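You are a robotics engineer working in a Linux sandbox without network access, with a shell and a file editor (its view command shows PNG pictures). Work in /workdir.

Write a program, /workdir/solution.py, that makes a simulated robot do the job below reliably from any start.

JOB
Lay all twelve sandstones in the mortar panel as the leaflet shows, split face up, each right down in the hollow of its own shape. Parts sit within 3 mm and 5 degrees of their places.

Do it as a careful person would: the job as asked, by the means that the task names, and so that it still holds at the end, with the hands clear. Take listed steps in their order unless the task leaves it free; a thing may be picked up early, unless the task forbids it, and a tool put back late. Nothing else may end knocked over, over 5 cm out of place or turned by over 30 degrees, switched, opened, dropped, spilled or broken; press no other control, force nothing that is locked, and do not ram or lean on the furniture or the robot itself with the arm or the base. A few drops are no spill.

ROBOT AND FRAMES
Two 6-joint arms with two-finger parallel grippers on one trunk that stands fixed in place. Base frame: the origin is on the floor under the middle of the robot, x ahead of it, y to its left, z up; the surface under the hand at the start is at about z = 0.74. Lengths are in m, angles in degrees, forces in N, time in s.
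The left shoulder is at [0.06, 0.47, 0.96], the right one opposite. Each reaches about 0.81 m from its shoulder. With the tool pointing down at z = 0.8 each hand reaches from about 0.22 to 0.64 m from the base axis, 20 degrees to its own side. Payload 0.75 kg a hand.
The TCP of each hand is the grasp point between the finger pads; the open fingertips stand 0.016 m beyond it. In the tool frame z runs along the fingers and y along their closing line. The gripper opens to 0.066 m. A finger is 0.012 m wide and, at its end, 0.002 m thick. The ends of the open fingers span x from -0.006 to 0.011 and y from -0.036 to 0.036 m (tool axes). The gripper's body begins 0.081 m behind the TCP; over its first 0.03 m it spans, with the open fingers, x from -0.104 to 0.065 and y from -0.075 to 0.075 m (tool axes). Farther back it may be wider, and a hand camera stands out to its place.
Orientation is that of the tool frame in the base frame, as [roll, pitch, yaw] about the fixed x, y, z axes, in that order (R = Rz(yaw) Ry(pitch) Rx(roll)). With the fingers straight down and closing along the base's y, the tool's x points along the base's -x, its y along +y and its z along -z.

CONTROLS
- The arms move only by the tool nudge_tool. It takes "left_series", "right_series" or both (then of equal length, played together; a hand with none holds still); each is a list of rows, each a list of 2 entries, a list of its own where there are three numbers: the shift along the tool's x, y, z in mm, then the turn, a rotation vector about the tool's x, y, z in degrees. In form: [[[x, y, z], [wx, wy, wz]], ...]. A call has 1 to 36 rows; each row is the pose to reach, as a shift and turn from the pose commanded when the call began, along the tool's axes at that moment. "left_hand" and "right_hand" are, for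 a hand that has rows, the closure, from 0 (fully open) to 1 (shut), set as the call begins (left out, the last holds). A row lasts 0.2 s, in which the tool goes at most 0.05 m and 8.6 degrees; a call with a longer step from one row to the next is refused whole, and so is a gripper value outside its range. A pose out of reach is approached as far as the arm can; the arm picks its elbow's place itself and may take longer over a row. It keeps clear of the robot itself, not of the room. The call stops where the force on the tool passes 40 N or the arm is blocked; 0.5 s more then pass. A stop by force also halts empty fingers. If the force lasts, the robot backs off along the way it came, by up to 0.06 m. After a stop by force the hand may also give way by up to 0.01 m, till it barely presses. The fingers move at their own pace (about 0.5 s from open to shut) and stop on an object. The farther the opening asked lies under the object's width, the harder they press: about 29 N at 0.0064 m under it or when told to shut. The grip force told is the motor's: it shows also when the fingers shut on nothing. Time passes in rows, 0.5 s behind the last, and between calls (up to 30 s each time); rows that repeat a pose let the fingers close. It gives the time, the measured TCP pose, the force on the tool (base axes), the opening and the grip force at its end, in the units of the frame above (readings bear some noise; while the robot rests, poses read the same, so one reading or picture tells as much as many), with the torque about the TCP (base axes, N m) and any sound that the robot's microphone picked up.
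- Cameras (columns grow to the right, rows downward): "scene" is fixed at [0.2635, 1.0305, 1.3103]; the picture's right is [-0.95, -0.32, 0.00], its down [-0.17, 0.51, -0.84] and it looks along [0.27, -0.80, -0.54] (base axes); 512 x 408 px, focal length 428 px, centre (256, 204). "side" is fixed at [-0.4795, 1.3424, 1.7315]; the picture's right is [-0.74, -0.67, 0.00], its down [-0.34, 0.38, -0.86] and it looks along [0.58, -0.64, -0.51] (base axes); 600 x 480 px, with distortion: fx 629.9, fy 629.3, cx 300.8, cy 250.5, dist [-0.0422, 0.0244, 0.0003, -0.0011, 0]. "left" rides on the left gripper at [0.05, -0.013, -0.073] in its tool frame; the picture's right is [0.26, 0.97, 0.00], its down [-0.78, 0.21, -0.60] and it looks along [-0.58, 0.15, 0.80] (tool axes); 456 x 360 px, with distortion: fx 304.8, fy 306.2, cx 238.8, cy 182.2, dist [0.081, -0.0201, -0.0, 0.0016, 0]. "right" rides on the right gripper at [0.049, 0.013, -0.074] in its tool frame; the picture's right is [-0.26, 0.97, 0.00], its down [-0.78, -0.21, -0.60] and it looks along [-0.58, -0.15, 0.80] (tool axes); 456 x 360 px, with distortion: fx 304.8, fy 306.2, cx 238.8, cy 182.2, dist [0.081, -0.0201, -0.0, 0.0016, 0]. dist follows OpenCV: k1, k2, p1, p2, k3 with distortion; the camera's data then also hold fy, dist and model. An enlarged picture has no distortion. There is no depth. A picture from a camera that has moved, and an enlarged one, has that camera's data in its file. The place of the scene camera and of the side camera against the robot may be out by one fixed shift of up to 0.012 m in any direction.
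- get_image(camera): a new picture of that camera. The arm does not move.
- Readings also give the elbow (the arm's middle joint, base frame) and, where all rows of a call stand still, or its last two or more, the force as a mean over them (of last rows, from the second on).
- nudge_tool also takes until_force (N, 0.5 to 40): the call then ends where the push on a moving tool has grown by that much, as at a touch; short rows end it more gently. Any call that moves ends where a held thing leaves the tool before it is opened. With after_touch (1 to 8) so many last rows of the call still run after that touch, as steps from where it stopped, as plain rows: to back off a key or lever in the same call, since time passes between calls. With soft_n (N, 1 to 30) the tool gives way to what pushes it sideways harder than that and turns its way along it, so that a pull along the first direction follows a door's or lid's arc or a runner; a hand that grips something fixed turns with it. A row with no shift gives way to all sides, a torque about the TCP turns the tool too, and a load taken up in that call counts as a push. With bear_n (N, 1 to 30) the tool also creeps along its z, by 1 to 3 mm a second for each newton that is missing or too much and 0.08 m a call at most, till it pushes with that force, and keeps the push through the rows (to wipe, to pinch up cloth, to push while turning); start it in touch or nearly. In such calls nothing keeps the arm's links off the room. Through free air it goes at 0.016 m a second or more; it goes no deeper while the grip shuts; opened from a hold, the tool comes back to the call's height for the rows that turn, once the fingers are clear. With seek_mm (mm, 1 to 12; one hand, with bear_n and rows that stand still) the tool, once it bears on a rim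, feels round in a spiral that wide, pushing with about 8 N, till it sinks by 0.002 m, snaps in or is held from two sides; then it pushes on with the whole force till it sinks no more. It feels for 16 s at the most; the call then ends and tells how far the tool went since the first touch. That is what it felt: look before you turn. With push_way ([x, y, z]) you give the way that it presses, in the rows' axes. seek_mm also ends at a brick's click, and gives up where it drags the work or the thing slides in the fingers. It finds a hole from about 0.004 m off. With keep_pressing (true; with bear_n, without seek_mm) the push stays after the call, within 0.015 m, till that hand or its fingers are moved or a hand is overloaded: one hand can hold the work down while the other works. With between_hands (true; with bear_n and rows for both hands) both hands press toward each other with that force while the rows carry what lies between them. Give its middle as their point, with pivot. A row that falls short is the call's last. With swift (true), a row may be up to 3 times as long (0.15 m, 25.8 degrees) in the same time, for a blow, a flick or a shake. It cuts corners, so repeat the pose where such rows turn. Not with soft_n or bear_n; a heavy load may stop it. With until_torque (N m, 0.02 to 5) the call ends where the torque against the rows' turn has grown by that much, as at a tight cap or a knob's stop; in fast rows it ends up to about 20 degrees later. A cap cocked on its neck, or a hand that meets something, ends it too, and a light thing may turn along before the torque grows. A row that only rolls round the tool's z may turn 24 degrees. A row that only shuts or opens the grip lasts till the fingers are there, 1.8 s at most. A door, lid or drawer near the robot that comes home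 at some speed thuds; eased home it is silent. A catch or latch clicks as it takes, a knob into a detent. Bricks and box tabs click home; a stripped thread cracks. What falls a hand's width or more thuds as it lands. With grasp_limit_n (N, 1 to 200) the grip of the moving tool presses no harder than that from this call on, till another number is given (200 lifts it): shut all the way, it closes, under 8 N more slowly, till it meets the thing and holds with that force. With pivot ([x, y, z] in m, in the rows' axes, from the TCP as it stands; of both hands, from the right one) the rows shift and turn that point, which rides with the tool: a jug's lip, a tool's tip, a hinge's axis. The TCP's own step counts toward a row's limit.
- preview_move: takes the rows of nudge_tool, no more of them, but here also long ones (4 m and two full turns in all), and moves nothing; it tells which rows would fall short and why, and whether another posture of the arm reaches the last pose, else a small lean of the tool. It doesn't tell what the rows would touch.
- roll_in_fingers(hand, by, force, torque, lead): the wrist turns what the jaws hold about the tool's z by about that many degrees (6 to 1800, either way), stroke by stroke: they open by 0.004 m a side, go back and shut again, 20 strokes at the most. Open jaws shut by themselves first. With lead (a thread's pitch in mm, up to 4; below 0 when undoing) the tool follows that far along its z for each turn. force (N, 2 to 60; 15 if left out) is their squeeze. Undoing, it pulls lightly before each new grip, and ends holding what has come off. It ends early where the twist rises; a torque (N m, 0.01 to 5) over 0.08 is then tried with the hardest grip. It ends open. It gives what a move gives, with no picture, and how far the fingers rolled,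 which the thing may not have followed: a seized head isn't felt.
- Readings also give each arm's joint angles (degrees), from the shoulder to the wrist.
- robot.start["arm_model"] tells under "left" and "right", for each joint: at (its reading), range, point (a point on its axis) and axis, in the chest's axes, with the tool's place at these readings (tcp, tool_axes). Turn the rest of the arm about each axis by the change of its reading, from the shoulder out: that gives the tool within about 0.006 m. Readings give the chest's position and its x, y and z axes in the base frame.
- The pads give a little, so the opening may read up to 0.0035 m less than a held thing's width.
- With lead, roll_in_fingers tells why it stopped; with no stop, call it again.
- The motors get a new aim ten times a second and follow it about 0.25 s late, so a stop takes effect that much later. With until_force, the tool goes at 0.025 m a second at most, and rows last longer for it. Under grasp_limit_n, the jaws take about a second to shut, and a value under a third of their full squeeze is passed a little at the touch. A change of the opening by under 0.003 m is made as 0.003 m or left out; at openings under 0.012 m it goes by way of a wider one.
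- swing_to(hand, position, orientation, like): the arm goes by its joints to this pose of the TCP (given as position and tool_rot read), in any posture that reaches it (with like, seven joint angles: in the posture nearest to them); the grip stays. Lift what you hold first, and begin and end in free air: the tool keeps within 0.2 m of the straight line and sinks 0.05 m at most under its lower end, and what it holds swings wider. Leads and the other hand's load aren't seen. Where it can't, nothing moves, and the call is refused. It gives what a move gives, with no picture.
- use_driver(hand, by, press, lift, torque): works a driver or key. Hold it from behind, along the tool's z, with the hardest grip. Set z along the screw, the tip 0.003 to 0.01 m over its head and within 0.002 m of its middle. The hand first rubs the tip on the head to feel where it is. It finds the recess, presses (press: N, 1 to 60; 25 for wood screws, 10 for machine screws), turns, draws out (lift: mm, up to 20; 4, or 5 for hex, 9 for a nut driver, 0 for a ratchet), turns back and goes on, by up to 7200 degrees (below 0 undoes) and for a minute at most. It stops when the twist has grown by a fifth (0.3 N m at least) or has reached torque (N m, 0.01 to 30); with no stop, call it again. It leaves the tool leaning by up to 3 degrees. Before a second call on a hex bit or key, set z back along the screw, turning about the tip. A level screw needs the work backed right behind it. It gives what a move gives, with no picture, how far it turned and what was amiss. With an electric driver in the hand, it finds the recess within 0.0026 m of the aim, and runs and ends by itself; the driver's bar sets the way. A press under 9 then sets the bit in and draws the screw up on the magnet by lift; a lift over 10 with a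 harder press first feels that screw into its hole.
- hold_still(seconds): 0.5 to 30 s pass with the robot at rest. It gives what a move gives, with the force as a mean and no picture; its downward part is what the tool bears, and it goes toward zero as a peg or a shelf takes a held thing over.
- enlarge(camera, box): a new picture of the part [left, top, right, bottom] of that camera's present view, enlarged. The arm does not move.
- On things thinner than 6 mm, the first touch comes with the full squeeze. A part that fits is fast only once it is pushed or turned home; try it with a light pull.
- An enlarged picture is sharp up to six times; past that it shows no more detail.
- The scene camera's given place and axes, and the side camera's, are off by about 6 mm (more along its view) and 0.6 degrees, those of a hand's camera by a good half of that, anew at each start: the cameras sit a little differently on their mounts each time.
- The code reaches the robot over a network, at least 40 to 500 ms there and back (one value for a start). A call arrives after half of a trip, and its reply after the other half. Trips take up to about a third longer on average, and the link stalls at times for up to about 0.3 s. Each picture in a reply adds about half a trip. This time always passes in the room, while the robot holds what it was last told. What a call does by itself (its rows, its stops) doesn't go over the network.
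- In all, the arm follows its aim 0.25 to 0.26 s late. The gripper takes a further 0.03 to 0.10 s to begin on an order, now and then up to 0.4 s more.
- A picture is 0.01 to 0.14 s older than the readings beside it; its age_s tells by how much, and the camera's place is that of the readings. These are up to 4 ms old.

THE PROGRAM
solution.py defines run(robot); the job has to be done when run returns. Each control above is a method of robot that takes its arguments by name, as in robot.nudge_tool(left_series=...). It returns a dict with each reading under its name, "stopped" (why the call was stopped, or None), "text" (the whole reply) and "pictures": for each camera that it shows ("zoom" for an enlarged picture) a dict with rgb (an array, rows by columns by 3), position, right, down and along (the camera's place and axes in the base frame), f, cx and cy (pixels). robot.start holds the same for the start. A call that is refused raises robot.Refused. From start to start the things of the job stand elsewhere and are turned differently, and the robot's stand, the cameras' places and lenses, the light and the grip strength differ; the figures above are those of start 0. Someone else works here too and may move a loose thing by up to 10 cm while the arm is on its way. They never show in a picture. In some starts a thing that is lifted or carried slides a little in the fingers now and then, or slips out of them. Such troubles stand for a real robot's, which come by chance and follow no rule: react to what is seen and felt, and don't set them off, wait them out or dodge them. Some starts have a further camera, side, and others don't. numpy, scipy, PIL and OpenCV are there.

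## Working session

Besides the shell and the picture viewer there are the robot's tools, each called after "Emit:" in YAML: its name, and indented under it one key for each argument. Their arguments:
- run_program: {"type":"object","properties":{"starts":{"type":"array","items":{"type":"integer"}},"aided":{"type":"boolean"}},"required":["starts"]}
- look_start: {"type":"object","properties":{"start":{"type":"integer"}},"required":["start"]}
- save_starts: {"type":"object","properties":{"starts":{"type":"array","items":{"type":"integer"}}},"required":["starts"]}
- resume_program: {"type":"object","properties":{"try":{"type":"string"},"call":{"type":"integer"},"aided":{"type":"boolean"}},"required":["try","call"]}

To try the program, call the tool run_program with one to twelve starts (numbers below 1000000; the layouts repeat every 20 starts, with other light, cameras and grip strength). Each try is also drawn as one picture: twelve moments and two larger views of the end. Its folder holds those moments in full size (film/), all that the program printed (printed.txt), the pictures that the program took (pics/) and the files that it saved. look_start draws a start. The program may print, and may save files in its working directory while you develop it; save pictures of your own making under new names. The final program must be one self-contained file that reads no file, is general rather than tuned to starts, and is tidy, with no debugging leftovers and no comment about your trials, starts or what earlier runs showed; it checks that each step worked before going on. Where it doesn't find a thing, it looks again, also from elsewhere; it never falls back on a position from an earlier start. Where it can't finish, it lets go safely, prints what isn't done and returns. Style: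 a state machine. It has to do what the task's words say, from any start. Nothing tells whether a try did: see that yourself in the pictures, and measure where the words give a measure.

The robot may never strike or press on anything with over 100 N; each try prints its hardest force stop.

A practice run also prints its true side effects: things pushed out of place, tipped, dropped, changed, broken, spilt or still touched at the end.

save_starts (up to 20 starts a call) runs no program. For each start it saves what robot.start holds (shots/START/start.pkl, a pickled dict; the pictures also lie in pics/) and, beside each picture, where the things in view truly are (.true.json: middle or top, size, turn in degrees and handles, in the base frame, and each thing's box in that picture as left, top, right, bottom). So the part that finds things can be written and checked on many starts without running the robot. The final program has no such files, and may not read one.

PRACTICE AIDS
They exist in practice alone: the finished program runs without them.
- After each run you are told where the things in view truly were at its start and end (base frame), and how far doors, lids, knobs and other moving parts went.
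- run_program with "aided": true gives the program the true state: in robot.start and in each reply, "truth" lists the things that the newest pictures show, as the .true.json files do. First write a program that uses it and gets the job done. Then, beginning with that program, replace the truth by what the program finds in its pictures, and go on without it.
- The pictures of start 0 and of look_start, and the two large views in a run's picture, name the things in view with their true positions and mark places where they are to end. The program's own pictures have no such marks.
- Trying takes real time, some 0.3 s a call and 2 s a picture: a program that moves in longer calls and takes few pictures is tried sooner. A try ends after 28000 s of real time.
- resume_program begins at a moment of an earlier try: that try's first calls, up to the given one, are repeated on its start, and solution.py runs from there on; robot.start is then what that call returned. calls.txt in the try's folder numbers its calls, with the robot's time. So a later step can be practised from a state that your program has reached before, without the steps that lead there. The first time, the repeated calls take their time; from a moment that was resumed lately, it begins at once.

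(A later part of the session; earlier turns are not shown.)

View /workdir/runs/030_start73/film.png

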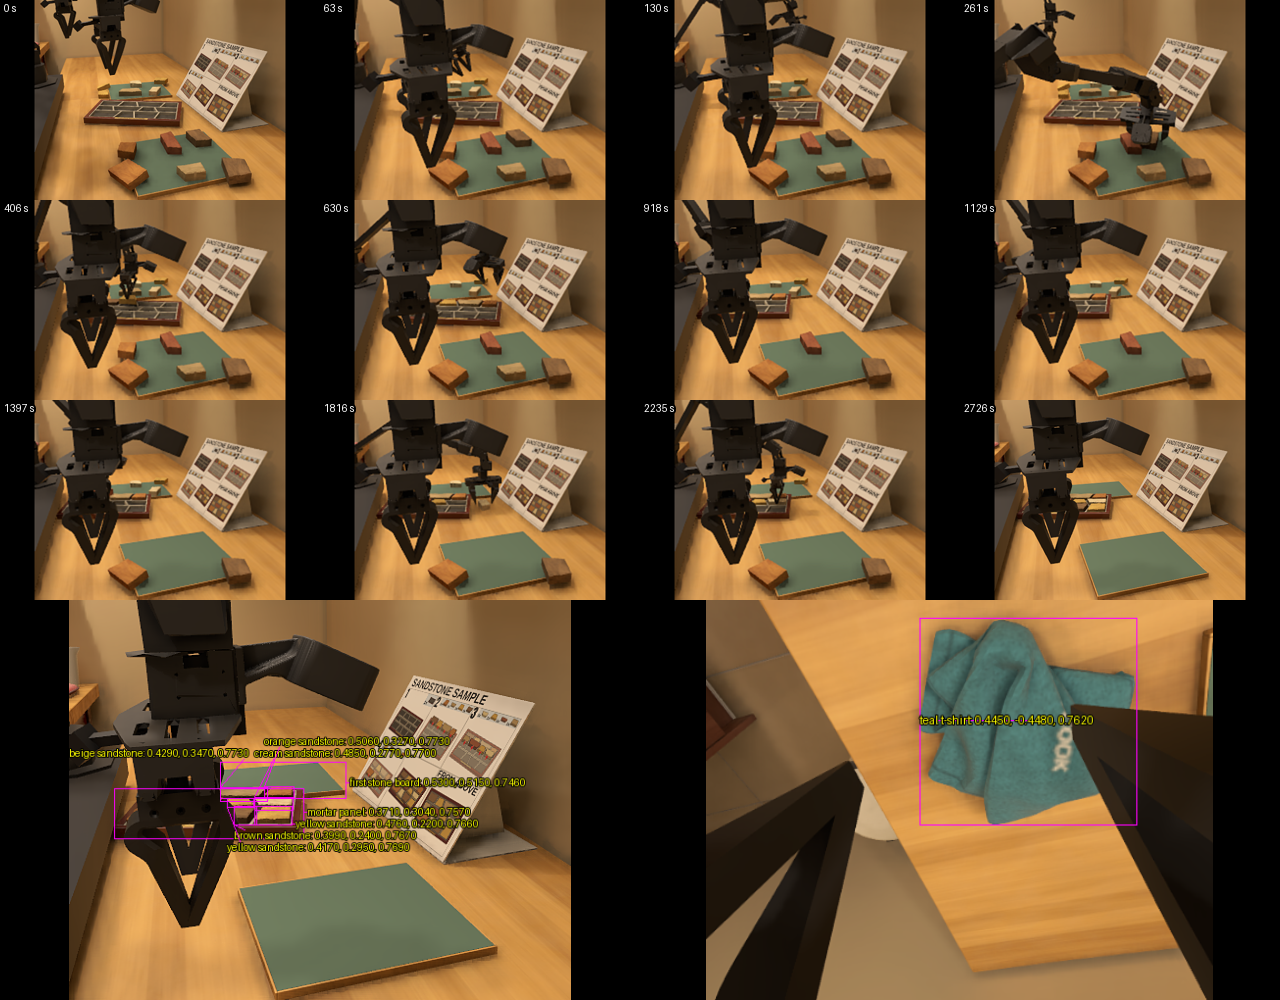

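```bash
cd /workdir; awk '$2>820 && $2<1420' runs/030_start73/calls.txt | awk '{printf "%s:%s:%s  ", $1,$2,substr($4,1,5)} END{print ""}'; ls runs/030_start73/pics | sed -n '1,600p' | grep png | tr '\n' ' '; ls src; wc -l src/*; ls dev
```

```text
313:823.4:nudge  314:823.7:enlar  315:837.6:nudge  316:839.4:nudge  317:839.8:enlar  318:842.0:nudge  319:844.7:nudge  320:846.3:nudge  321:848.3:nudge  322:850.4:nudge  323:853.2:nudge  324:854.9:nudge  325:857.0:nudge  326:859.1:nudge  327:859.4:enlar  328:865.1:nudge  329:865.4:enlar  330:871.5:nudge  331:873.5:nudge  332:873.8:enlar  333:875.8:nudge  334:878.5:nudge  335:880.5:nudge  336:882.6:nudge  337:885.5:nudge  338:887.1:nudge  339:889.2:nudge  340:891.3:nudge  341:891.6:enlar  342:898.9:nudge  343:899.2:enlar  344:908.1:nudge  345:914.3:nudge  346:916.4:nudge  347:916.7:enlar  348:918.5:nudge  349:920.1:nudge  350:921.8:nudge  351:924.4:nudge  352:926.5:nudge  353:928.5:nudge  354:931.1:nudge  355:932.2:swing  356:934.0:nudge  357:936.5:nudge  358:936.9:enlar  359:943.3:nudge  360:943.6:enlar  361:961.0:nudge  362:963.0:nudge  363:963.3:enlar  364:965.4:nudge  365:967.2:nudge  366:968.9:nudge  367:971.5:nudge  368:973.5:nudge  369:975.5:nudge  370:978.4:nudge  371:980.0:nudge  372:982.0:nudge  373:985.4:nudge  374:985.8:enlar  375:991.8:nudge  376:992.1:enlar  377:1005.6:nudge  378:1007.6:nudge  379:1008.0:enlar  380:1010.2:nudge  381:1012.8:nudge  382:1014.7:nudge  383:1016.5:nudge  384:1018.3:nudge  385:1019.8:nudge  386:1021.4:nudge  387:1024.0:nudge  388:1025.0:swing  389:1027.1:nudge  390:1029.8:nudge  391:1030.1:enlar  392:1035.3:nudge  393:1035.7:enlar  394:1041.0:nudge  395:1041.3:enlar  396:1044.8:nudge  397:1045.1:enlar  398:1050.4:nudge  399:1050.7:enlar  400:1056.0:nudge  401:1057.8:nudge  402:1058.1:enlar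  403:1060.4:nudge  404:1063.9:nudge  405:1064.2:enlar  406:1071.9:nudge  407:1072.2:enlar  408:1077.7:nudge  409:1079.7:nudge  410:1080.0:enlar  411:1082.0:nudge  412:1085.2:nudge  413:1087.8:nudge  414:1088.8:swing  415:1090.5:nudge  416:1099.0:nudge  417:1101.7:nudge  418:1102.0:enlar  419:1107.3:nudge  420:1107.6:enlar  421:1124.8:nudge  422:1126.7:nudge  423:1127.0:enlar  424:1129.2:nudge  425:1130.9:nudge  426:1133.5:nudge  427:1135.2:nudge  428:1136.8:nudge  429:1138.6:nudge  430:1141.9:nudge  431:1142.2:enlar  432:1144.2:nudge  433:1147.7:nudge  434:1149.5:nudge  435:1149.9:enlar  436:1152.6:nudge  437:1156.4:nudge  438:1158.5:nudge  439:1158.8:enlar  440:1161.6:nudge  441:1163.4:nudge  442:1166.2:nudge  443:1167.9:nudge  444:1170.4:nudge  445:1174.0:nudge  446:1174.4:enlar  447:1180.0:nudge  448:1180.3:enlar  449:1184.4:nudge  450:1184.7:enlar  451:1190.0:nudge  452:1190.3:enlar  453:1193.2:nudge  454:1195.5:nudge  455:1195.8:enlar  456:1197.8:nudge  457:1199.7:nudge  458:1201.3:nudge  459:1204.0:nudge  460:1205.8:nudge  461:1207.5:nudge  462:1209.3:nudge  463:1212.6:nudge  464:1212.9:enlar  465:1215.2:nudge  466:1220.5:nudge  467:1222.3:nudge  468:1222.7:enlar  469:1224.7:nudge  470:1226.5:nudge  471:1228.2:nudge  472:1230.0:nudge  473:1234.5:nudge  474:1240.9:nudge  475:1243.8:nudge  476:1245.6:nudge  477:1247.7:nudge  478:1249.5:nudge  479:1249.8:enlar  480:1255.5:nudge  481:1255.8:enlar  482:1262.1:nudge  483:1269.6:nudge  484:1269.9:enlar  485:1275.5:nudge  486:1275.9:enlar  487:1283.5:nudge  488:1285.6:nudge  489:1285.9:enlar  490:1287.8:nudge  491:1289.6:nudge  492:1291.2:nudge  493:1292.9:nudge  494:1295.9:nudge  495:1297.8:nudge  496:1300.8:nudge  497:1301.1:enlar  498:1303.9:nudge  499:1312.0:nudge  500:1319.4:nudge  501:1321.1:nudge  502:1323.1:nudge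  503:1324.2:swing  504:1326.2:nudge  505:1334.6:nudge  506:1336.0:nudge  507:1340.5:nudge  508:1340.9:enlar  509:1346.1:nudge  510:1346.5:enlar  511:1352.1:nudge  512:1352.4:enlar  513:1356.0:nudge  514:1356.3:enlar  515:1361.6:nudge  516:1361.9:enlar  517:1366.9:nudge  518:1369.2:nudge  519:1369.5:enlar  520:1371.3:nudge  521:1373.0:nudge  522:1374.6:nudge  523:1376.4:nudge  524:1378.1:nudge  525:1380.9:nudge  526:1382.8:nudge  527:1386.0:nudge  528:1386.3:enlar  529:1388.6:nudge  530:1396.7:nudge  531:1399.2:nudge  532:1401.0:nudge  533:1401.3:enlar  534:1403.4:nudge  535:1405.2:nudge  536:1406.8:nudge  537:1408.5:nudge  538:1410.1:nudge  539:1414.6:nudge  540:1416.4:nudge  541:1419.2:nudge  
000_left.png 000_right.png 000_scene.png 000_side.png 005_zoom.png 009_zoom.png 011_zoom.png 014_zoom.png 016_zoom.png 019_zoom.png 021_zoom.png 024_zoom.png 026_zoom.png 029_zoom.png 033_zoom.png 037_zoom.png 040_zoom.png 042_zoom.png 045_zoom.png 047_zoom.png 050_zoom.png 052_zoom.png 055_zoom.png 058_zoom.png 061_zoom.png 064_zoom.png 066_zoom.png 069_zoom.png 071_zoom.png 074_zoom.png 077_zoom.png 080_zoom.png 083_zoom.png 085_zoom.png 088_zoom.png 091_zoom.png 093_zoom.png 1007_zoom.png 1010_zoom.png 1014_zoom.png 1020_zoom.png 1024_zoom.png 1033_zoom.png 1035_zoom.png 1037_zoom.png 1039_zoom.png 1042_zoom.png 1047_zoom.png 1051_zoom.png 1060_zoom.png 1062_zoom.png 1065_zoom.png 1068_zoom.png 1072_zoom.png 1078_zoom.png 1084_zoom.png 108_zoom.png 1093_zoom.png 1095_zoom.png 1098_zoom.png 1107_zoom.png 110_zoom.png 1111_zoom.png 1121_zoom.png 1123_zoom.png 1125_zoom.png 1127_zoom.png 1130_zoom.png 1138_zoom.png 1143_zoom.png 1151_zoom.png 1153_zoom.png 1155_zoom.png 1157_zoom.png 1159_zoom.png 115_zoom.png 1161_zoom.png 127_zoom.png 132_zoom.png 141_zoom.png 144_zoom.png 147_zoom.png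 152_zoom.png 156_zoom.png 166_zoom.png 168_zoom.png 171_zoom.png 173_zoom.png 176_zoom.png 184_zoom.png 188_zoom.png 197_zoom.png 199_zoom.png 202_zoom.png 204_zoom.png 208_zoom.png 213_zoom.png 218_zoom.png 227_zoom.png 229_zoom.png 233_zoom.png 235_zoom.png 238_zoom.png 244_zoom.png 249_zoom.png 258_zoom.png 260_zoom.png 263_zoom.png 268_zoom.png 273_zoom.png 285_zoom.png 288_zoom.png 291_zoom.png 293_zoom.png 297_zoom.png 305_zoom.png 310_zoom.png 319_zoom.png 321_zoom.png 324_zoom.png 330_zoom.png 334_zoom.png 348_zoom.png 350_zoom.png 352_zoom.png 354_zoom.png 356_zoom.png 358_zoom.png 361_zoom.png 364_zoom.png 374_zoom.png 376_zoom.png 380_zoom.png 389_zoom.png 391_zoom.png 395_zoom.png 407_zoom.png 409_zoom.png 412_zoom.png 424_zoom.png 426_zoom.png 429_zoom.png 442_zoom.png 444_zoom.png 446_zoom.png 448_zoom.png 450_zoom.png 453_zoom.png 456_zoom.png 458_zoom.png 462_zoom.png 470_zoom.png 472_zoom.png 475_zoom.png 484_zoom.png 488_zoom.png 492_zoom.png 499_zoom.png 501_zoom.png 503_zoom.png 506_zoom.png 509_zoom.png 518_zoom.png 522_zoom.png 533_zoom.png 536_zoom.png 539_zoom.png 541_zoom.png 544_zoom.png 552_zoom.png 564_zoom.png 566_zoom.png 568_zoom.png 570_zoom.png 572_zoom.png 575_zoom.png 584_zoom.png 590_zoom.png 602_zoom.png 604_zoom.png 606_zoom.png 608_zoom.png 611_zoom.png 617_zoom.png 626_zoom.png 628_zoom.png 630_zoom.png 632_zoom.png 634_zoom.png 637_zoom.png 642_zoom.png 646_zoom.png 656_zoom.png 658_zoom.png 661_zoom.png 663_zoom.png 666_zoom.png 673_zoom.png 677_zoom.png 685_zoom.png 693_zoom.png 695_zoom.png 698_zoom.png 700_zoom.png 703_zoom.png 708_zoom.png 712_zoom.png 718_zoom.png 723_zoom.png 731_zoom.png 737_zoom.png 743_zoom.png 751_zoom.png 753_zoom.png 761_zoom.png 765_zoom.png 772_zoom.png 774_zoom.png 777_zoom.png 787_zoom.png 791_zoom.png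 796_zoom.png 800_zoom.png 808_zoom.png 810_zoom.png 815_zoom.png 821_zoom.png 830_zoom.png 838_zoom.png 840_zoom.png 851_zoom.png 858_zoom.png 861_zoom.png 864_zoom.png 871_zoom.png 876_zoom.png 880_zoom.png 882_zoom.png 886_zoom.png 894_zoom.png 899_zoom.png 905_zoom.png 909_zoom.png 913_zoom.png 915_zoom.png 924_zoom.png 928_zoom.png 935_zoom.png 937_zoom.png 940_zoom.png 949_zoom.png 953_zoom.png 959_zoom.png 963_zoom.png 972_zoom.png 974_zoom.png 976_zoom.png 978_zoom.png 980_zoom.png 982_zoom.png 985_zoom.png 987_zoom.png 990_zoom.png 995_zoom.png 999_zoom.png a_geometry.py
b_kinematics.py
c_vision.py
d_arm.py
e_table.py
f_plan.py
g_job.py
   264 src/a_geometry.py
   130 src/b_kinematics.py
   421 src/c_vision.py
   257 src/d_arm.py
   167 src/e_table.py
   263 src/f_plan.py
   622 src/g_job.py
  2124 total
__pycache__
brief.sh
dbg.py
e1.py
e2.py
e3.py
e4.py
e5.py
ed.py
fake.py
fitpanel0.py
grid.py
judge.py
kin.py
lib.py
logrob.py
mk.sh
mkcases.py
mkexp.py
mkworlds.py
mont.py
moves.py
only.py
p2.py
p3.py
p4.py
p5.py
p6.py
p7.py
phead.py
probe_lib.py
reach.py
resume.py
section.py
sh.py
smoke.py
sum.py
t_34.py
t_band.py
t_basin.py
t_cal.py
t_col.py
t_exp.py
t_f.py
t_finger.py
t_fit.py
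t_goal.py
t_green.py
t_grey.py
t_hold.py
t_insp.py
t_insp2.py
t_lay27.py
t_leaf.py
t_mask.py
t_misc.py
t_moved.py
t_old.py
t_over.py
t_panel.py
t_plan.py
t_ps.py
t_pull.py
t_pull2.py
t_pull3.py
t_push.py
t_reach2.py
t_rec.py
t_relax.py
t_scene.py
t_search.py
t_sep.py
t_spot28.py
t_spots.py
t_wood.py
truth.py
vs.py
```

```bash
cd /workdir; sed -n 1,700p solution.py
```

```text
"""Lay twelve sandstones in the mortar panel, in the order and places of the leaflet.

Panel and stones are located by fitting their drawings to the edges in the pictures.  The
panel is also the target on which the arms and hand cameras are calibrated.  A state machine
(class Job) fetches, lays and checks one stone after the other.
Lengths are in m and angles in degrees unless a name says otherwise; poses are 4x4 matrices.
"""
import collections
import copy
import functools
import itertools

import cv2
import numpy as np
from scipy.ndimage import gaussian_filter1d
from scipy.optimize import least_squares
from scipy.spatial.transform import Rotation

# ---------------------------------------------------------------------------------------------
# Poses
# ---------------------------------------------------------------------------------------------

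X, Y, Z = np.eye(3)
inv, norm = np.linalg.inv, np.linalg.norm


def pose(R=None, p=(0.0, 0.0, 0.0)):
    T = np.eye(4)
    if R is not None:
        T[:3, :3] = R
    T[:3, 3] = p
    return T


def shift(x=0.0, y=0.0, z=0.0):
    return pose(p=(x, y, z))


def rot(axis, angle):
    return cv2.Rodrigues(np.radians(angle) * axis)[0]


def turn(axis, angle):
    return pose(rot(axis, angle))


def twist_pose(v):
    """Pose of a rotation vector (rad) followed by a shift."""
    return pose(cv2.Rodrigues(np.asarray(v[:3], float))[0], v[3:])


def pose_twist(T):
    return np.r_[Rotation.from_matrix(T[:3, :3]).as_rotvec(), T[:3, 3]]


def apply(T, points):
    return np.asarray(points) @ T[:3, :3].T + T[:3, 3]


def unit(v):
    return v / np.maximum(norm(v, axis=-1, keepdims=True), 1e-12)


def wrap(angle):
    return (angle + 180.0) % 360.0 - 180.0


def yaw_of(T):
    return np.degrees(np.arctan2(T[1, 0] - T[0, 1], T[0, 0] + T[1, 1]))


def tilt_of(T):
    return np.degrees(np.arccos(np.clip(T[2, 2], -1.0, 1.0)))


def flat(x, y, z, yaw):
    return pose(rot(Z, yaw), (x, y, z))


def levelled(T, z=None):
    return flat(T[0, 3], T[1, 3], T[2, 3] if z is None else z, yaw_of(T))


def raised(T, height):
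    return shift(z=height) @ T


def about(point, T):
    """The motion T carried out about a point instead of the origin."""
    return shift(*point) @ T @ shift(*-np.asarray(point))


def weights(turn_deg, shift_m):
    """Information matrix of a pose, from the spread of its turns and shifts."""
    spread = np.r_[np.radians(np.broadcast_to(turn_deg, 3)), np.broadcast_to(shift_m, 3)]
    return np.diag(spread ** -2.0)


def inward_normals(outline):
    along = unit(np.roll(outline, -1, 0) - outline)
    return np.c_[-along[:, 1], along[:, 0]]


def inset(outline, by):
    """Convex, counter-clockwise outline with every side moved inward."""
    n = inward_normals(outline)
    m = np.roll(n, 1, 0)
    return outline + by * (n + m) / (1.0 + (n * m).sum(1))[:, None]


def at_height(outline, z):
    return np.c_[outline, np.full(len(outline), z)]


def rectangle(half_x, half_y):
    return np.array([[-half_x, -half_y], [half_x, -half_y], [half_x, half_y], [-half_x, half_y]])


# ---------------------------------------------------------------------------------------------
# The panel and its stones, as the leaflet draws them
# ---------------------------------------------------------------------------------------------
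# Panel frame: origin in the middle of the plane of the mortar ribs, label on the -y side.
# Stone frame: origin in the centre of the underside, axes as the panel's once it is laid.

TABLE_Z = 0.74
BOARD_HEIGHT = 0.012
PANEL_HEIGHT = 0.026
RIB_Z = TABLE_Z + PANEL_HEIGHT
HOLLOW_DEPTH = 0.013
PANEL_OUTLINE = rectangle(0.176, 0.1025)
FIELD = rectangle(0.162, 0.0885)
HALF_RIB, HALF_JOINT, SPLIT_RISE = 0.003, 0.006, 0.0006
BED_JOINTS_MM = (88.5, 29.5, -20.5, -88.5)
CROSS_JOINTS_MM = (  # per row: x of each joint at the row's upper and lower side
    ((-71.6, -84.2), (-14.8, 2.9), (106.4, 90.2)),
    ((-100.9, -85.1), (22.0, 6.2), (69.1, 87.3)),
    ((-52.4, -69.4), (-4.2, 10.3), (94.2, 82.0)))
LEAFLET_ROWS = (  # steps 2 to 4: colour and thickness (mm) of each stone
    (("brown", 26), ("yellow", 24), ("beige", 25), ("orange", 26)),
    (("beige", 25), ("red", 26), ("yellow", 24), ("cream", 25)),
    (("orange", 24), ("cream", 25), ("brown", 26), ("yellow", 24)))
TINTS = {  # log of red over green, green over blue and brightness, against the grey of the ribs
    "brown": (0.18, 0.22, -0.59), "yellow": (0.14, 0.48, -0.18), "beige": (0.09, 0.21, -0.2),
    "orange": (0.31, 0.42, -0.4), "red": (0.4, 0.19, -0.52), "cream": (0.04, 0.145, 0.02)}
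HOLLOW_COLOUR = np.array([-0.676, -0.68, -0.668])   # log of red, green and blue, against the same grey


class Edges:
    """Points along the straight edges of a drawing, with the edges' directions."""

    def __init__(self):
        self.points, self.along = np.zeros((0, 3)), np.zeros((0, 3))
        self.faces, self.kind = np.zeros((0, 2, 3)), np.zeros(0, int)

    def add(self, a, b, faces, kind, spacing):
        """faces: the outward normals of the two faces that meet in the edge."""
        count = max(2, int(round(norm(b - a) / spacing)))
        t = (np.arange(count)[:, None] + 0.75) / (count + 0.5)
        self.points = np.r_[self.points, a + t * (b - a)]
        self.along = np.r_[self.along, np.tile(unit(b - a), (count, 1))]
        self.faces = np.r_[self.faces, np.tile(faces, (count, 1, 1))]
        self.kind = np.r_[self.kind, np.full(count, kind)]


RIB_EDGE, FRAME_EDGE, TOP_EDGE, FOOT_EDGE, CORNER_EDGE, FINGER_EDGE = range(6)


class Prism:
    """Upright convex body over an outline."""

    def __init__(self, outline, low, high):
        self.outline = outline
        self.foot, self.top = at_height(outline, low), at_height(outline, high)
        self.corners = np.r_[self.foot, self.top]
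        self.sides = -at_height(inward_normals(outline), 0.0)
        self.planes = np.r_[self.sides, [Z, -Z]]
        self.offsets = np.r_[(self.sides * self.foot).sum(1), high, -low]

    def distance(self, T, points):
        """About how far the points lie outside the body at pose T (negative: inside)."""
        return (apply(inv(T), points) @ self.planes.T - self.offsets).max(-1)

    def rim(self, count):
        """So many points along each of the body's top edges."""
        return np.concatenate([np.linspace(a, b, count) for a, b in zip(self.top, np.roll(self.top, -1, 0))])

    def moved_by(self, change):
        """How far a change of the body's pose moves its corners, at most."""
        return norm(apply(change, self.corners) - self.corners, axis=1).max()

    def hides(self, T, eye, points, margin):
        """Which points the body at pose T hides from the eye."""
        to_body = inv(T)
        eye = apply(to_body, eye)
        rate = (apply(to_body, points) - eye) @ self.planes.T
        rate[abs(rate) < 1e-9] = 1e-9
        t = (self.offsets + margin - self.planes @ eye) / rate
        enter = np.where(rate < 0, t, 0.0).max(1)
        leave = np.where(rate > 0, t, 1.0).min(1)
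        return enter < np.minimum(leave, 1.0)


class Stone(Prism):
    def __init__(self, row, column, cell, colour, thickness):
        outline = inset(cell, HALF_JOINT)
        moments = cv2.moments(np.float32(outline * 1000))
        centre = np.array([moments["m10"], moments["m01"]]) / moments["m00"] / 1000
        self.row, self.colour, self.height = row, colour, thickness
        self.name = f"{colour} stone (row {row + 1}, place {column + 1})"
        super().__init__(outline - centre, 0.0, self.height)
        self.seat = shift(*centre, -HOLLOW_DEPTH)
        self.hollow = inset(cell, HALF_RIB)
        self.width = np.ptp(outline[:, 1])
        self.mid_y = (self.outline[:, 1].min() + self.outline[:, 1].max()) / 2
        self.grip_span = self.outline[[0, 3], 0].max() + 0.012, self.outline[[1, 2], 0].min() - 0.012
        self.radius = norm(self.outline, axis=1).max()
        self.mass = 2300.0 * moments["m00"] * 1e-6 * thickness
        self.face = at_height(np.concatenate([self.outline * share for share in (0.2, 0.45, 0.7)]), thickness)
        self.edges = Edges()
        for k, side in enumerate(self.sides):
            n = (k + 1) % 4
            self.edges.add(self.top[k], self.top[n], (side, Z), TOP_EDGE, 0.005)
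            self.edges.add(self.foot[k], self.foot[n], (side, -Z), FOOT_EDGE, 0.005)
            self.edges.add(self.foot[n], self.top[n], (side, self.sides[n]), CORNER_EDGE, 0.005)


def draw_stones():
    stones = []
    for row, (joints, kinds) in enumerate(zip(CROSS_JOINTS_MM, LEAFLET_ROWS)):
        upper, lower = BED_JOINTS_MM[row:row + 2]
        ends = [(FIELD[0, 0] * 1000,) * 2, *joints, (FIELD[1, 0] * 1000,) * 2]
        for column, (colour, thickness) in enumerate(kinds):
            left, right = ends[column:column + 2]
            cell = [[left[1], lower], [right[1], lower], [right[0], upper], [left[0], upper]]
            stones.append(Stone(row, column, np.array(cell) / 1000, colour, thickness / 1000 + SPLIT_RISE))
    return stones


STONES = draw_stones()


class Panel(Prism):
    def __init__(self):
        super().__init__(PANEL_OUTLINE, -PANEL_HEIGHT, 0.0)
        self.edges = Edges()
        for stone in STONES:
            rim = at_height(stone.hollow, 0.0)
            for k, wall in enumerate(at_height(inward_normals(stone.hollow), 0.0)):
                self.edges.add(rim[k], rim[(k + 1) % 4], (wall, Z), RIB_EDGE, 0.008)
        border = at_height(inset(FIELD, -0.0008), 0.0)
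        for k, side in enumerate(self.sides):
            n = (k + 1) % 4
            self.edges.add(border[n], border[k], (Z, Z), RIB_EDGE, 0.008)
            self.edges.add(self.top[k], self.top[n], (side, Z), FRAME_EDGE, 0.008)
            self.edges.add(self.foot[k], self.foot[n], (side, -Z), FOOT_EDGE, 0.012)


PANEL = Panel()


def over_panel(panel, point, margin=0.005):
    return PANEL.distance(panel, [[*point[:2], RIB_Z]])[0] < margin


# ---------------------------------------------------------------------------------------------
# Kinematics
# ---------------------------------------------------------------------------------------------
# Joint vectors hold the six joints that move, signed as on the right arm.

SHOULDER = {"left": np.array([0.0597, 0.4702, 0.9605]), "right": np.array([0.0597, -0.4702, 0.9605])}
UPPER_ARM, FOREARM, HAND = np.array([0.06, 0.0, 0.3]), 0.3, 0.2
JOINT_SIGNS = {"left": np.array([-1, 1, 1, -1, 1, -1]), "right": np.ones(6)}
JOINT_LOW = np.array([-120.0, -60.0, 18.0, -120.0, 12.0, -172.0])
JOINT_HIGH = np.array([120.0, 70.7, 150.0, 120.0, 123.0, 172.0])
HAND_TO_TOOL = np.array([[0.0, 0.0, 1.0], [0.0, 1.0, 0.0], [-1.0, 0.0, 0.0]])
FINGERS_DOWN = pose(np.diag([-1.0, 1.0, -1.0]))


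def chain(side, q):
    """Tool pose, and a point on and the direction of every joint's axis."""
    R1 = rot(Z, q[0])
    R2 = R1 @ rot(Y, q[1])
    R3 = R2 @ rot(Y, q[2] - 90.0)
    R4 = R3 @ rot(X, q[3])
    R5 = R4 @ rot(Y, q[4])
    elbow = SHOULDER[side] + R2 @ UPPER_ARM
    wrist = elbow + FOREARM * R3[:, 0]
    tool = pose(R5 @ rot(X, q[5]) @ HAND_TO_TOOL, wrist + HAND * R5[:, 0])
    points = np.array([SHOULDER[side], SHOULDER[side], elbow, wrist, wrist, wrist])
    return tool, points, np.array([Z, R1[:, 1], R1[:, 1], R3[:, 0], R4[:, 1], R5[:, 0]])


def forward(side, q):
    return chain(side, q)[0]


def inverse(side, T):
    """Joints, elbow up, for a tool pose; None if the arm is too short."""
    wrist = T[:3, 3] - HAND * T[:3, 2] - SHOULDER[side]
    upper, reach = norm(UPPER_ARM), norm(wrist)
    if not 0.1 < reach < upper + FOREARM:
        return None
    crank = np.arctan2(UPPER_ARM[0], UPPER_ARM[2])
    rise = np.arccos((upper ** 2 + reach ** 2 - FOREARM ** 2) / (2 * upper * reach))
    bend = np.arccos((reach ** 2 - upper ** 2 - FOREARM ** 2) / (2 * upper * FOREARM))
    q = np.degrees([np.arctan2(wrist[1], wrist[0]),
                    np.arctan2(norm(wrist[:2]), wrist[2]) - rise - crank, bend + crank])
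    M = (rot(Z, q[0]) @ rot(Y, q[1] + q[2] - 90.0)).T @ T[:3, :3] @ HAND_TO_TOOL.T
    return np.r_[q, np.degrees([np.arctan2(M[1, 0], -M[2, 0]), np.arccos(np.clip(M[0, 0], -1, 1)),
                                np.arctan2(M[0, 1], M[0, 2])])]


def within_limits(q, margin=0.0):
    return q is not None and (q > JOINT_LOW + margin).all() and (q < JOINT_HIGH - margin).all()


def hand_pose(point, yaw=0.0, pitch=0.0):
    """Fingers down, camera looking toward yaw; with pitch the fingers lean that way too."""
    return pose(rot(Z, yaw) @ rot(Y, -pitch), point) @ FINGERS_DOWN


def gravity_torque(side, q, load):
    """Torque (N m) that the arm's weight and a load (kg) in the hand put on each joint."""
    tool, points, axes = chain(side, q)
    masses = ((0.8, (points[1] + points[2]) / 2, 2), (0.8, (points[2] + points[3]) / 2, 3),
              (1.0, (points[3] + tool[:3, 3]) / 2, 6), (load, tool[:3, 3], 6))
    return sum((np.cross(centre - points, -9.81 * mass * Z) * axes).sum(1) * (np.arange(6) < joints)
               for mass, centre, joints in masses)


def path_coordinates(side, q):
    """Wrist x and y, tool height, spin about the vertical (unwrapped) and lean of the hand."""
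    tool, points, _ = chain(side, q)
    upright = tool @ FINGERS_DOWN
    rough = q[0] - q[5] - q[3] * np.sin(np.radians(q[1] + q[2] - 90.0))
    spin = rough + wrap(yaw_of(upright) - rough)
    return np.r_[points[3, :2], tool[2, 3], spin, pose_twist(turn(Z, -spin) @ upright)[:2]]


def path_joints(side, coordinates):
    x, y, z, spin, *lean = coordinates
    T = turn(Z, spin) @ twist_pose([*lean, 0, 0, 0, 0]) @ FINGERS_DOWN
    T[:3, 3] = x + HAND * T[0, 2], y + HAND * T[1, 2], z
    return inverse(side, T)


def joint_path(side, start, goal, shares, bow=0.0):
    """Joints on a way that keeps a held stone level.  The wrist goes straight, or bows back."""
    a, b = path_coordinates(side, start), path_coordinates(side, goal)
    back = np.r_[bow * unit(SHOULDER[side][:2] - (a[:2] + b[:2]) / 2), np.zeros(4)]
    path = [path_joints(side, a + s * (b - a) + 4.0 * s * (1.0 - s) * back) for s in shares]
    if all(within_limits(q, -2.5) for q in path) and abs(np.diff([start, *path], axis=0)).max() < 35.0:
        return path
    raised = np.array([0.0, -100.0 * bow, 0.0, 0.0, 0.0, 0.0])
    return [start + s * (goal - start) + 4.0 * s * (1.0 - s) * raised for s in shares]


# The hand frame has the tool's axes and its origin midway between the fingertips.
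FINGERTIPS = np.array([0.0025, 0.0, 0.0136])
FULL_OPENING = 0.066


def finger_section(back):
    """Corners of a finger so far behind its tip; y runs outward from its inner face."""
    return np.array([[x, y, -back] for x in (0.0047 + 0.24 * back, -0.0047 - 0.326 * back)
                     for y in (0.083 * back, 0.0018 + 0.312 * back)])


def both_fingers(points, opening):
    return [(points + [0.0, opening / 2, 0.0]) * [1, way, 1] for way in (-1, 1)]


def lattice(low, high, step):
    axes = [np.linspace(a, b, int(np.ceil((b - a) / step)) + 1) for a, b in zip(low, high)]
< truncated lines 375-435 >
...order=2):
        """Which pixels lie in the picture and are not behind the fingers."""
        height, width = self.clear.shape
        column, row = np.rint(np.clip(pixels, -1, 1e4)).astype(int).T
        inside = (column >= border) & (column < width - border) & (row >= border) & (row < height - border)
        return inside & (self.clear[np.clip(row, 0, height - 1), np.clip(column, 0, width - 1)] > 0)

    def colours(self, points):
        """Log colours of those of the points that are in view."""
        pixels = self.project(points)
        return self.sample(self.log, pixels)[self.shows(pixels)]

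    def against_grey(self, colours, hue):
        """Log colours less the ribs' grey; where red or green glares, it is raised to suit this hue."""
        values = colours - self.grey
        for k in (1, 0):
            raised_to = np.maximum(values[..., k], values[..., k + 1] + hue[k])
            values[..., k] = np.where(colours[..., k] > GLARE, raised_to, values[..., k])
        return values

    def from_above(self, corner, size, z, cell):
        """The plane at height z as a map (rows along y), and where that map is known."""
        plane = np.array([[cell, 0, corner[0]], [0, cell, corner[1]], [0, 0, z], [0, 0, 1]])
        lens = np.array([[self.f, 0, self.centre[0]], [0, self.f, self.centre[1]], [0, 0, 1]])
        H = lens @ inv(self.camera)[:3] @ plane
        shape = tuple(int(round(s / cell)) for s in size)
        flags = cv2.INTER_LINEAR | cv2.WARP_INVERSE_MAP
        fine = H @ np.array([[0.5, 0, -0.25], [0, 0.5, -0.25], [0, 0, 1]])
        image = cv2.warpPerspective(self.log, fine, (2 * shape[0], 2 * shape[1]), flags=flags,
                                    borderMode=cv2.BORDER_REPLICATE)
        known = cv2.warpPerspective(self.clear, H, shape, flags=flags) > 0
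        columns, rows = np.meshgrid(np.arange(shape[0]), np.arange(shape[1]))
        ahead = H[2, 0] * columns + H[2, 1] * rows + H[2, 2] > 0.01
        return cv2.resize(image, shape, interpolation=cv2.INTER_AREA), known & ahead


EDGE_CONTRAST = np.array([0.10, 0.06, 0.022, 0.022, 0.022, 0.2])  # per kind: what counts as a clear edge
EDGE_SPREAD = np.array([0.2, 0.4, 0.6, 0.4, 0.3, 0.3]) / 1000     # per kind: how true it runs
ROUGHNESS = 0.0012                                                # of a split face's height


def colour_change(d):
    """Size of a change of log colour; changes of hue count more than those of brightness."""
    grey = d.mean(-1, keepdims=True)
    return np.sqrt(grey[..., 0] ** 2 + 4.0 * ((d - grey) ** 2).sum(-1))


class EdgeSearch:
    """The edges in a picture that lie near a body's drawn edges.

    A choosy search takes only edges that have the body's own colour on their inner side, which
    keeps a stone apart from the ribs behind it.
    """

    def __init__(self, body, T, view, reach, hidden_by, choosy):
        edges = body.edges
        points = apply(T, edges.points)
        facing = np.einsum("nfk,nk->nf", edges.faces @ T[:3, :3].T, unit(view.eye - points))
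        pixels = view.project(points)
        seen = (facing.max(1) > 0.12) & view.shows(pixels)
        seen &= (edges.kind != FRAME_EDGE) | (facing[:, 0] < 0)
        for other, other_pose in hidden_by:
            seen &= ~other.hides(other_pose, view.eye, points, 0.002)
        along = view.project(points + 0.001 * edges.along @ T[:3, :3].T) - pixels
        scale = view.f / norm(points - view.eye, axis=1)
        seen &= norm(along, axis=1) > 0.0002 * scale
        self.view, self.count = view, int(seen.sum())
        self.points, self.kind = edges.points[seen], edges.kind[seen]
        self.lengthwise = abs(edges.along[seen, 0]) > 0.7
        self.pixels, self.scale = pixels[seen], scale[seen]
        along = along[seen]
        self.normal = unit(np.c_[-along[:, 1], along[:, 0]])
        self.weight = np.minimum(norm(along, axis=1) / (0.0009 * self.scale), 1.0)
        rough = ((view.project(points[seen] + ROUGHNESS * T[:3, 2]) - self.pixels) * self.normal).sum(1)
        self.floor = np.hypot(np.hypot(0.35, EDGE_SPREAD[self.kind] * self.scale), rough * (self.kind == TOP_EDGE))
        self.own = None
        if self.count and choosy:
            second = (facing[seen, 1] > facing[seen, 0]) | (self.kind == TOP_EDGE)
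            inward = -np.where(second[:, None], edges.faces[seen, 0], edges.faces[seen, 1]) @ T[:3, :3].T
            inside = np.array([view.project(points[seen] + (reach + by) * inward) for by in (0.001, 0.002, 0.003)])
            self.own = view.sample(view.log, inside).mean(0)
            self.normal *= np.where(((inside[0] - self.pixels) * self.normal).sum(1) < 0, -1, 1)[:, None]
        if self.count:
            self.find(along, reach)

    def find(self, along, reach):
        """Keep the three clearest changes of colour across each point of the drawing."""
        half = int(np.clip(reach * np.median(self.scale), 3, 40) * 2) + 8
        steps = np.arange(-half, half + 1) * 0.5
        across = self.pixels[:, None] + steps[None, :, None] * self.normal[:, None]
        profile = np.mean([self.view.sample(self.view.log, across + mm * along[:, None])
                           for mm in (-1.6, -0.8, 0.0, 0.8, 1.6)], axis=0)
        sharp = 5.0 * gaussian_filter1d(profile, 1.8, axis=1, order=1, mode="nearest")
        soft = 5.0 * gaussian_filter1d(profile, 7.0, axis=1, order=1, mode="nearest")
        strength = np.minimum(colour_change(sharp - soft), colour_change(sharp))
        ribs = self.kind == RIB_EDGE
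        strength[ribs] = np.maximum(sharp[ribs, :, 2], 0.0)
        left, mid, right = strength[:, :-2], strength[:, 1:-1], strength[:, 2:]
        peaks = np.where((mid >= left) & (mid > right), mid, 0.0)
        peaks[:, :4] = peaks[:, -4:] = 0.0
        own = np.ones_like(peaks) if self.own is None else self.own_colour(profile)[:, 1:-1]
        best = np.argsort(-peaks * own, axis=1)[:, :3]
        a, b, c, height, own = (np.take_along_axis(v, best, 1) for v in (left, mid, right, peaks, own))
        self.offsets = steps[best + 1] + 0.25 * np.clip((c - a) / np.maximum(2 * b - a - c, 1e-6), -1, 1)
        contrast = np.maximum(EDGE_CONTRAST[self.kind], 2.5 * self.view.grain)
        contrast = np.maximum(contrast[:, None], 0.3 * (height * own)[:, :1])
        self.clarity = own / (1.0 + (contrast / np.maximum(height, 1e-6)) ** 4)

    def own_colour(self, profile):
        """For each step across a stone's edge: how much the colour just inside it is the stone's own."""
        inner = np.minimum(np.arange(profile.shape[1]) + 7, profile.shape[1] - 1)
        change = gaussian_filter1d(profile, 2.0, axis=1, mode="nearest")[:, inner] - self.own[:, None]
        shade = change.mean(-1)
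        hue = norm(0.08 * shade[..., None] - np.diff(change), axis=-1)
        error = np.where((self.kind == TOP_EDGE)[:, None], np.hypot(hue / 0.07, shade / 0.55), hue / 0.1)
        return 1.0 / (1.0 + error ** 4)

    def pull(self, T, blur):
        """Normal equations that draw the body toward the edges, and each point's support."""
        M = inv(self.view.camera) @ T
        c = apply(M, self.points)
        depth = np.maximum(c[:, 2:], 0.01)
        pixels = self.view.centre + self.view.f * c[:, :2] / depth
        miss = self.offsets - ((pixels - self.pixels) * self.normal).sum(1)[:, None]
        spread = np.hypot(self.floor, blur * self.scale)
        likely = self.clarity * np.exp(-0.5 * (miss / (1.5 * spread[:, None])) ** 2)
        share = self.weight[:, None] * likely / (likely.sum(1, keepdims=True) + 0.15)
        push = np.c_[self.normal, -(self.normal * c[:, :2] / depth).sum(1)] * self.view.f / depth
        push = push @ M[:3, :3]
        J = np.c_[np.cross(self.points, push), push] / (2.0 * spread[:, None])
        return (J.T * share.sum(1)) @ J, J.T @ ((share * miss).sum(1) / (2.0 * spread)), likely.max(1)


class Fit:
    """A body's pose as fitted to the edges in some views, starting from and held near a guess.

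    slack: information on how well the views agree; each may then see the body a little aside.
    support: the share of the drawn edges in view that the pictures confirm;
    seen: how many points of the drawing were in view; info: how sure the pictures are of the pose.
    """

    def __init__(self, body, views, guess, hold, reaches, hidden_by=(), held=False, slack=weights(0.01, 0.00001)):
        self.body, self.pose = body, guess
        choosy = held or any(other is PANEL and over_panel(T, guess[:3, 3]) for other, T in hidden_by)
        self.support, self.seen, self.info = 0.0, 0, np.zeros((6, 6))
        self.aside = {view: np.zeros(6) for view in views}
        for stage, reach in enumerate(reaches):
            searches = [EdgeSearch(body, self.pose_in(view), view, reach, hidden_by, choosy) for view in views]
            self.searches = [s for s in searches if s.count]
            self.seen = sum(s.count for s in self.searches)
            if self.seen < 8:
                self.support = 0.0
                return
            last = stage == len(reaches) - 1
            for blur in reach * np.array([0.25, 0.15, 0.0, 0.0] if last else [0.45, 0.35, 0.25, 0.15]):
                self.improve(guess, hold, slack, blur)

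    def pose_in(self, view):
        return self.pose @ twist_pose(self.aside[view])

    def improve(self, guess, hold, slack, blur):
        """One step of Gauss and Newton, with each view's share of it eliminated."""
        pulls = [s.pull(self.pose_in(s.view), blur) for s in self.searches]
        self.info, force, parts = np.zeros((6, 6)), -hold @ pose_twist(inv(guess) @ self.pose), []
        for search, (info, pull, _) in zip(self.searches, pulls):
            give = inv(info + slack)
            parts.append((search.view, give @ (pull - slack @ self.aside[search.view]), give @ info))
            self.info += info - info @ parts[-1][2]
            force += pull - info @ parts[-1][1]
        step = np.linalg.solve(self.info + hold, force)
        self.pose = self.pose @ twist_pose(step)
        for view, own, shared in parts:
            self.aside[view] += own - shared @ step
        self.supports = np.concatenate([p[2] for p in pulls])
        self.weight = np.concatenate([s.weight for s in self.searches])
        self.support = float(np.average(self.supports, weights=self.weight))

    @property
    def score(self):
        """The support, marked down where little of the body is in view."""
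        return self.support * self.seen / (self.seen + 5.0)

    @property
    def weakest(self):
        """The support of the lengthwise edges or that of the others, whichever is less."""
        if self.seen < 8:
            return 0.0
        lengthwise = np.concatenate([search.lengthwise for search in self.searches])
        return min((np.average(self.supports[part], weights=self.weight[part]) for part in (lengthwise, ~lengthwise)
                    if self.weight[part].sum() >= 6), default=self.support)


def strongest(score, count, apart):
    """Rows and columns of the highest peaks of a map."""
    peaks = (score >= cv2.dilate(score, np.ones((apart, apart), np.uint8))) & (score > 0)
    rows, columns = np.nonzero(peaks)
    order = np.argsort(-score[rows, columns])[:count]
    return list(zip(rows[order], columns[order]))


def search_panel(view, hidden_by=(), near=None):
    """Look for the pattern of the ribs anywhere on the table, or round a pose; the best Fit."""
    cell, radius = 0.003, 0.21
    middle, half = ((0.5, 0.1), np.array([0.5, 0.7])) if near is None else (near[:2, 3], np.full(2, 0.33))
    image, known = view.from_above(middle - half, 2 * half, RIB_Z, cell)
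    blue = image[..., 2]
    ridges = np.minimum(cv2.morphologyEx(blue, cv2.MORPH_TOPHAT, np.ones((5, 5), np.uint8)), 0.4)
    ridges = cv2.GaussianBlur(ridges * known, (0, 0), 1.0)
    n = int(radius / cell)
    found = []
    for yaw in np.arange(0.0, 360.0, 4.0) if near is None else yaw_of(near) + np.arange(-12.0, 13.0, 3.0):
        ribs, field = np.zeros((2, 2 * n + 1, 2 * n + 1), np.float32)

        def corners(outline):
            return np.int32(np.rint(outline @ rot(Z, yaw)[:2, :2].T / cell) + n)

        cv2.polylines(ribs, [corners(inset(s.hollow, -HALF_RIB)) for s in STONES], True, 1.0, 2)
        cv2.fillConvexPoly(field, corners(PANEL_OUTLINE), 1.0)
        score = cv2.matchTemplate(ridges, ribs / ribs.sum() - field / field.sum(), cv2.TM_CCORR)
        for row, column in strongest(score, 2, 9):
            x, y = middle - half + (np.array([column, row]) + n) * cell
            found.append((score[row, column], flat(x, y, RIB_Z, yaw)))
    found.sort(key=lambda item: -item[0])
    fits = [Fit(PANEL, [view], T, weights(6.0, 0.03), (0.02, 0.014, 0.009, 0.005, 0.003),
                [(body, T @ place) for body, place in hidden_by]) for _, T in found[:6]]
    return max(fits, key=lambda fit: fit.support * min(fit.seen, 200), default=None)


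def edge_maps(image, known):
    """For normals at 0, 6, 12 ... 174 degrees: how clearly an edge runs by each cell of a map."""
    grey = image.mean(2, keepdims=True)
    channels = np.concatenate([grey, 2.0 * (image - grey)], 2)
    channels = cv2.GaussianBlur(channels, (0, 0), 0.6) - cv2.GaussianBlur(channels, (0, 0), 3.0)
    dx, dy = (cv2.Sobel(channels, cv2.CV_32F, *order, scale=0.125) for order in ((1, 0), (0, 1)))
    xx, xy, yy = (cv2.GaussianBlur(v.sum(2), (0, 0), 0.8) for v in (dx * dx, dx * dy, dy * dy))
    known = cv2.erode(np.uint8(known), np.ones((3, 3), np.uint8))
    maps = []
    for angle in np.radians(np.arange(0, 180, 6)):
        c, s = float(np.cos(angle)), float(np.sin(angle))
        across = xx * c * c + 2 * xy * c * s + yy * s * s
        clear = (across - 6.0 * (xx + yy - across)) / (xx + yy + 0.025 ** 2)
        maps.append(cv2.GaussianBlur(np.maximum(clear, 0.0) * known, (0, 0), 0.8))
    return maps


def colour_error(colour, samples):
    """How far log colours (less the ribs' grey) are from a stone's; shade makes them warmer."""
    shade = samples.mean(-1) - TINTS[colour][2]
    hue = -np.diff(samples) - TINTS[colour][:2] + 0.08 * shade[..., None]
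    return np.hypot(norm(hue, axis=-1) / 0.022, shade / np.where(shade < 0, 0.35, 0.15))


def face_error(stone, views, T):
    """The colour error of a stone's split face at pose T; up to about 2 is usual."""
    samples = [view.against_grey(view.colours(apply(T, stone.face)), TINTS[stone.colour]) for view in views]
    samples = np.concatenate([np.zeros((0, 3)), *samples])
    return colour_error(stone.colour, np.median(samples, axis=0)) if len(samples) >= 3 else np.inf


def is_convincing(fit, views):
    """Whether a stone is where it was fitted; the clearer its edges, the more shade may alter its colour."""
    return fit.weakest > 0.42 and face_error(fit.body, views, fit.pose) < 8.0 * fit.weakest


def outline_scores(stone, maps, box, yaws, cell):
    """How well a stone's outline matches the edge maps, for each yaw and each cell of a box."""
```

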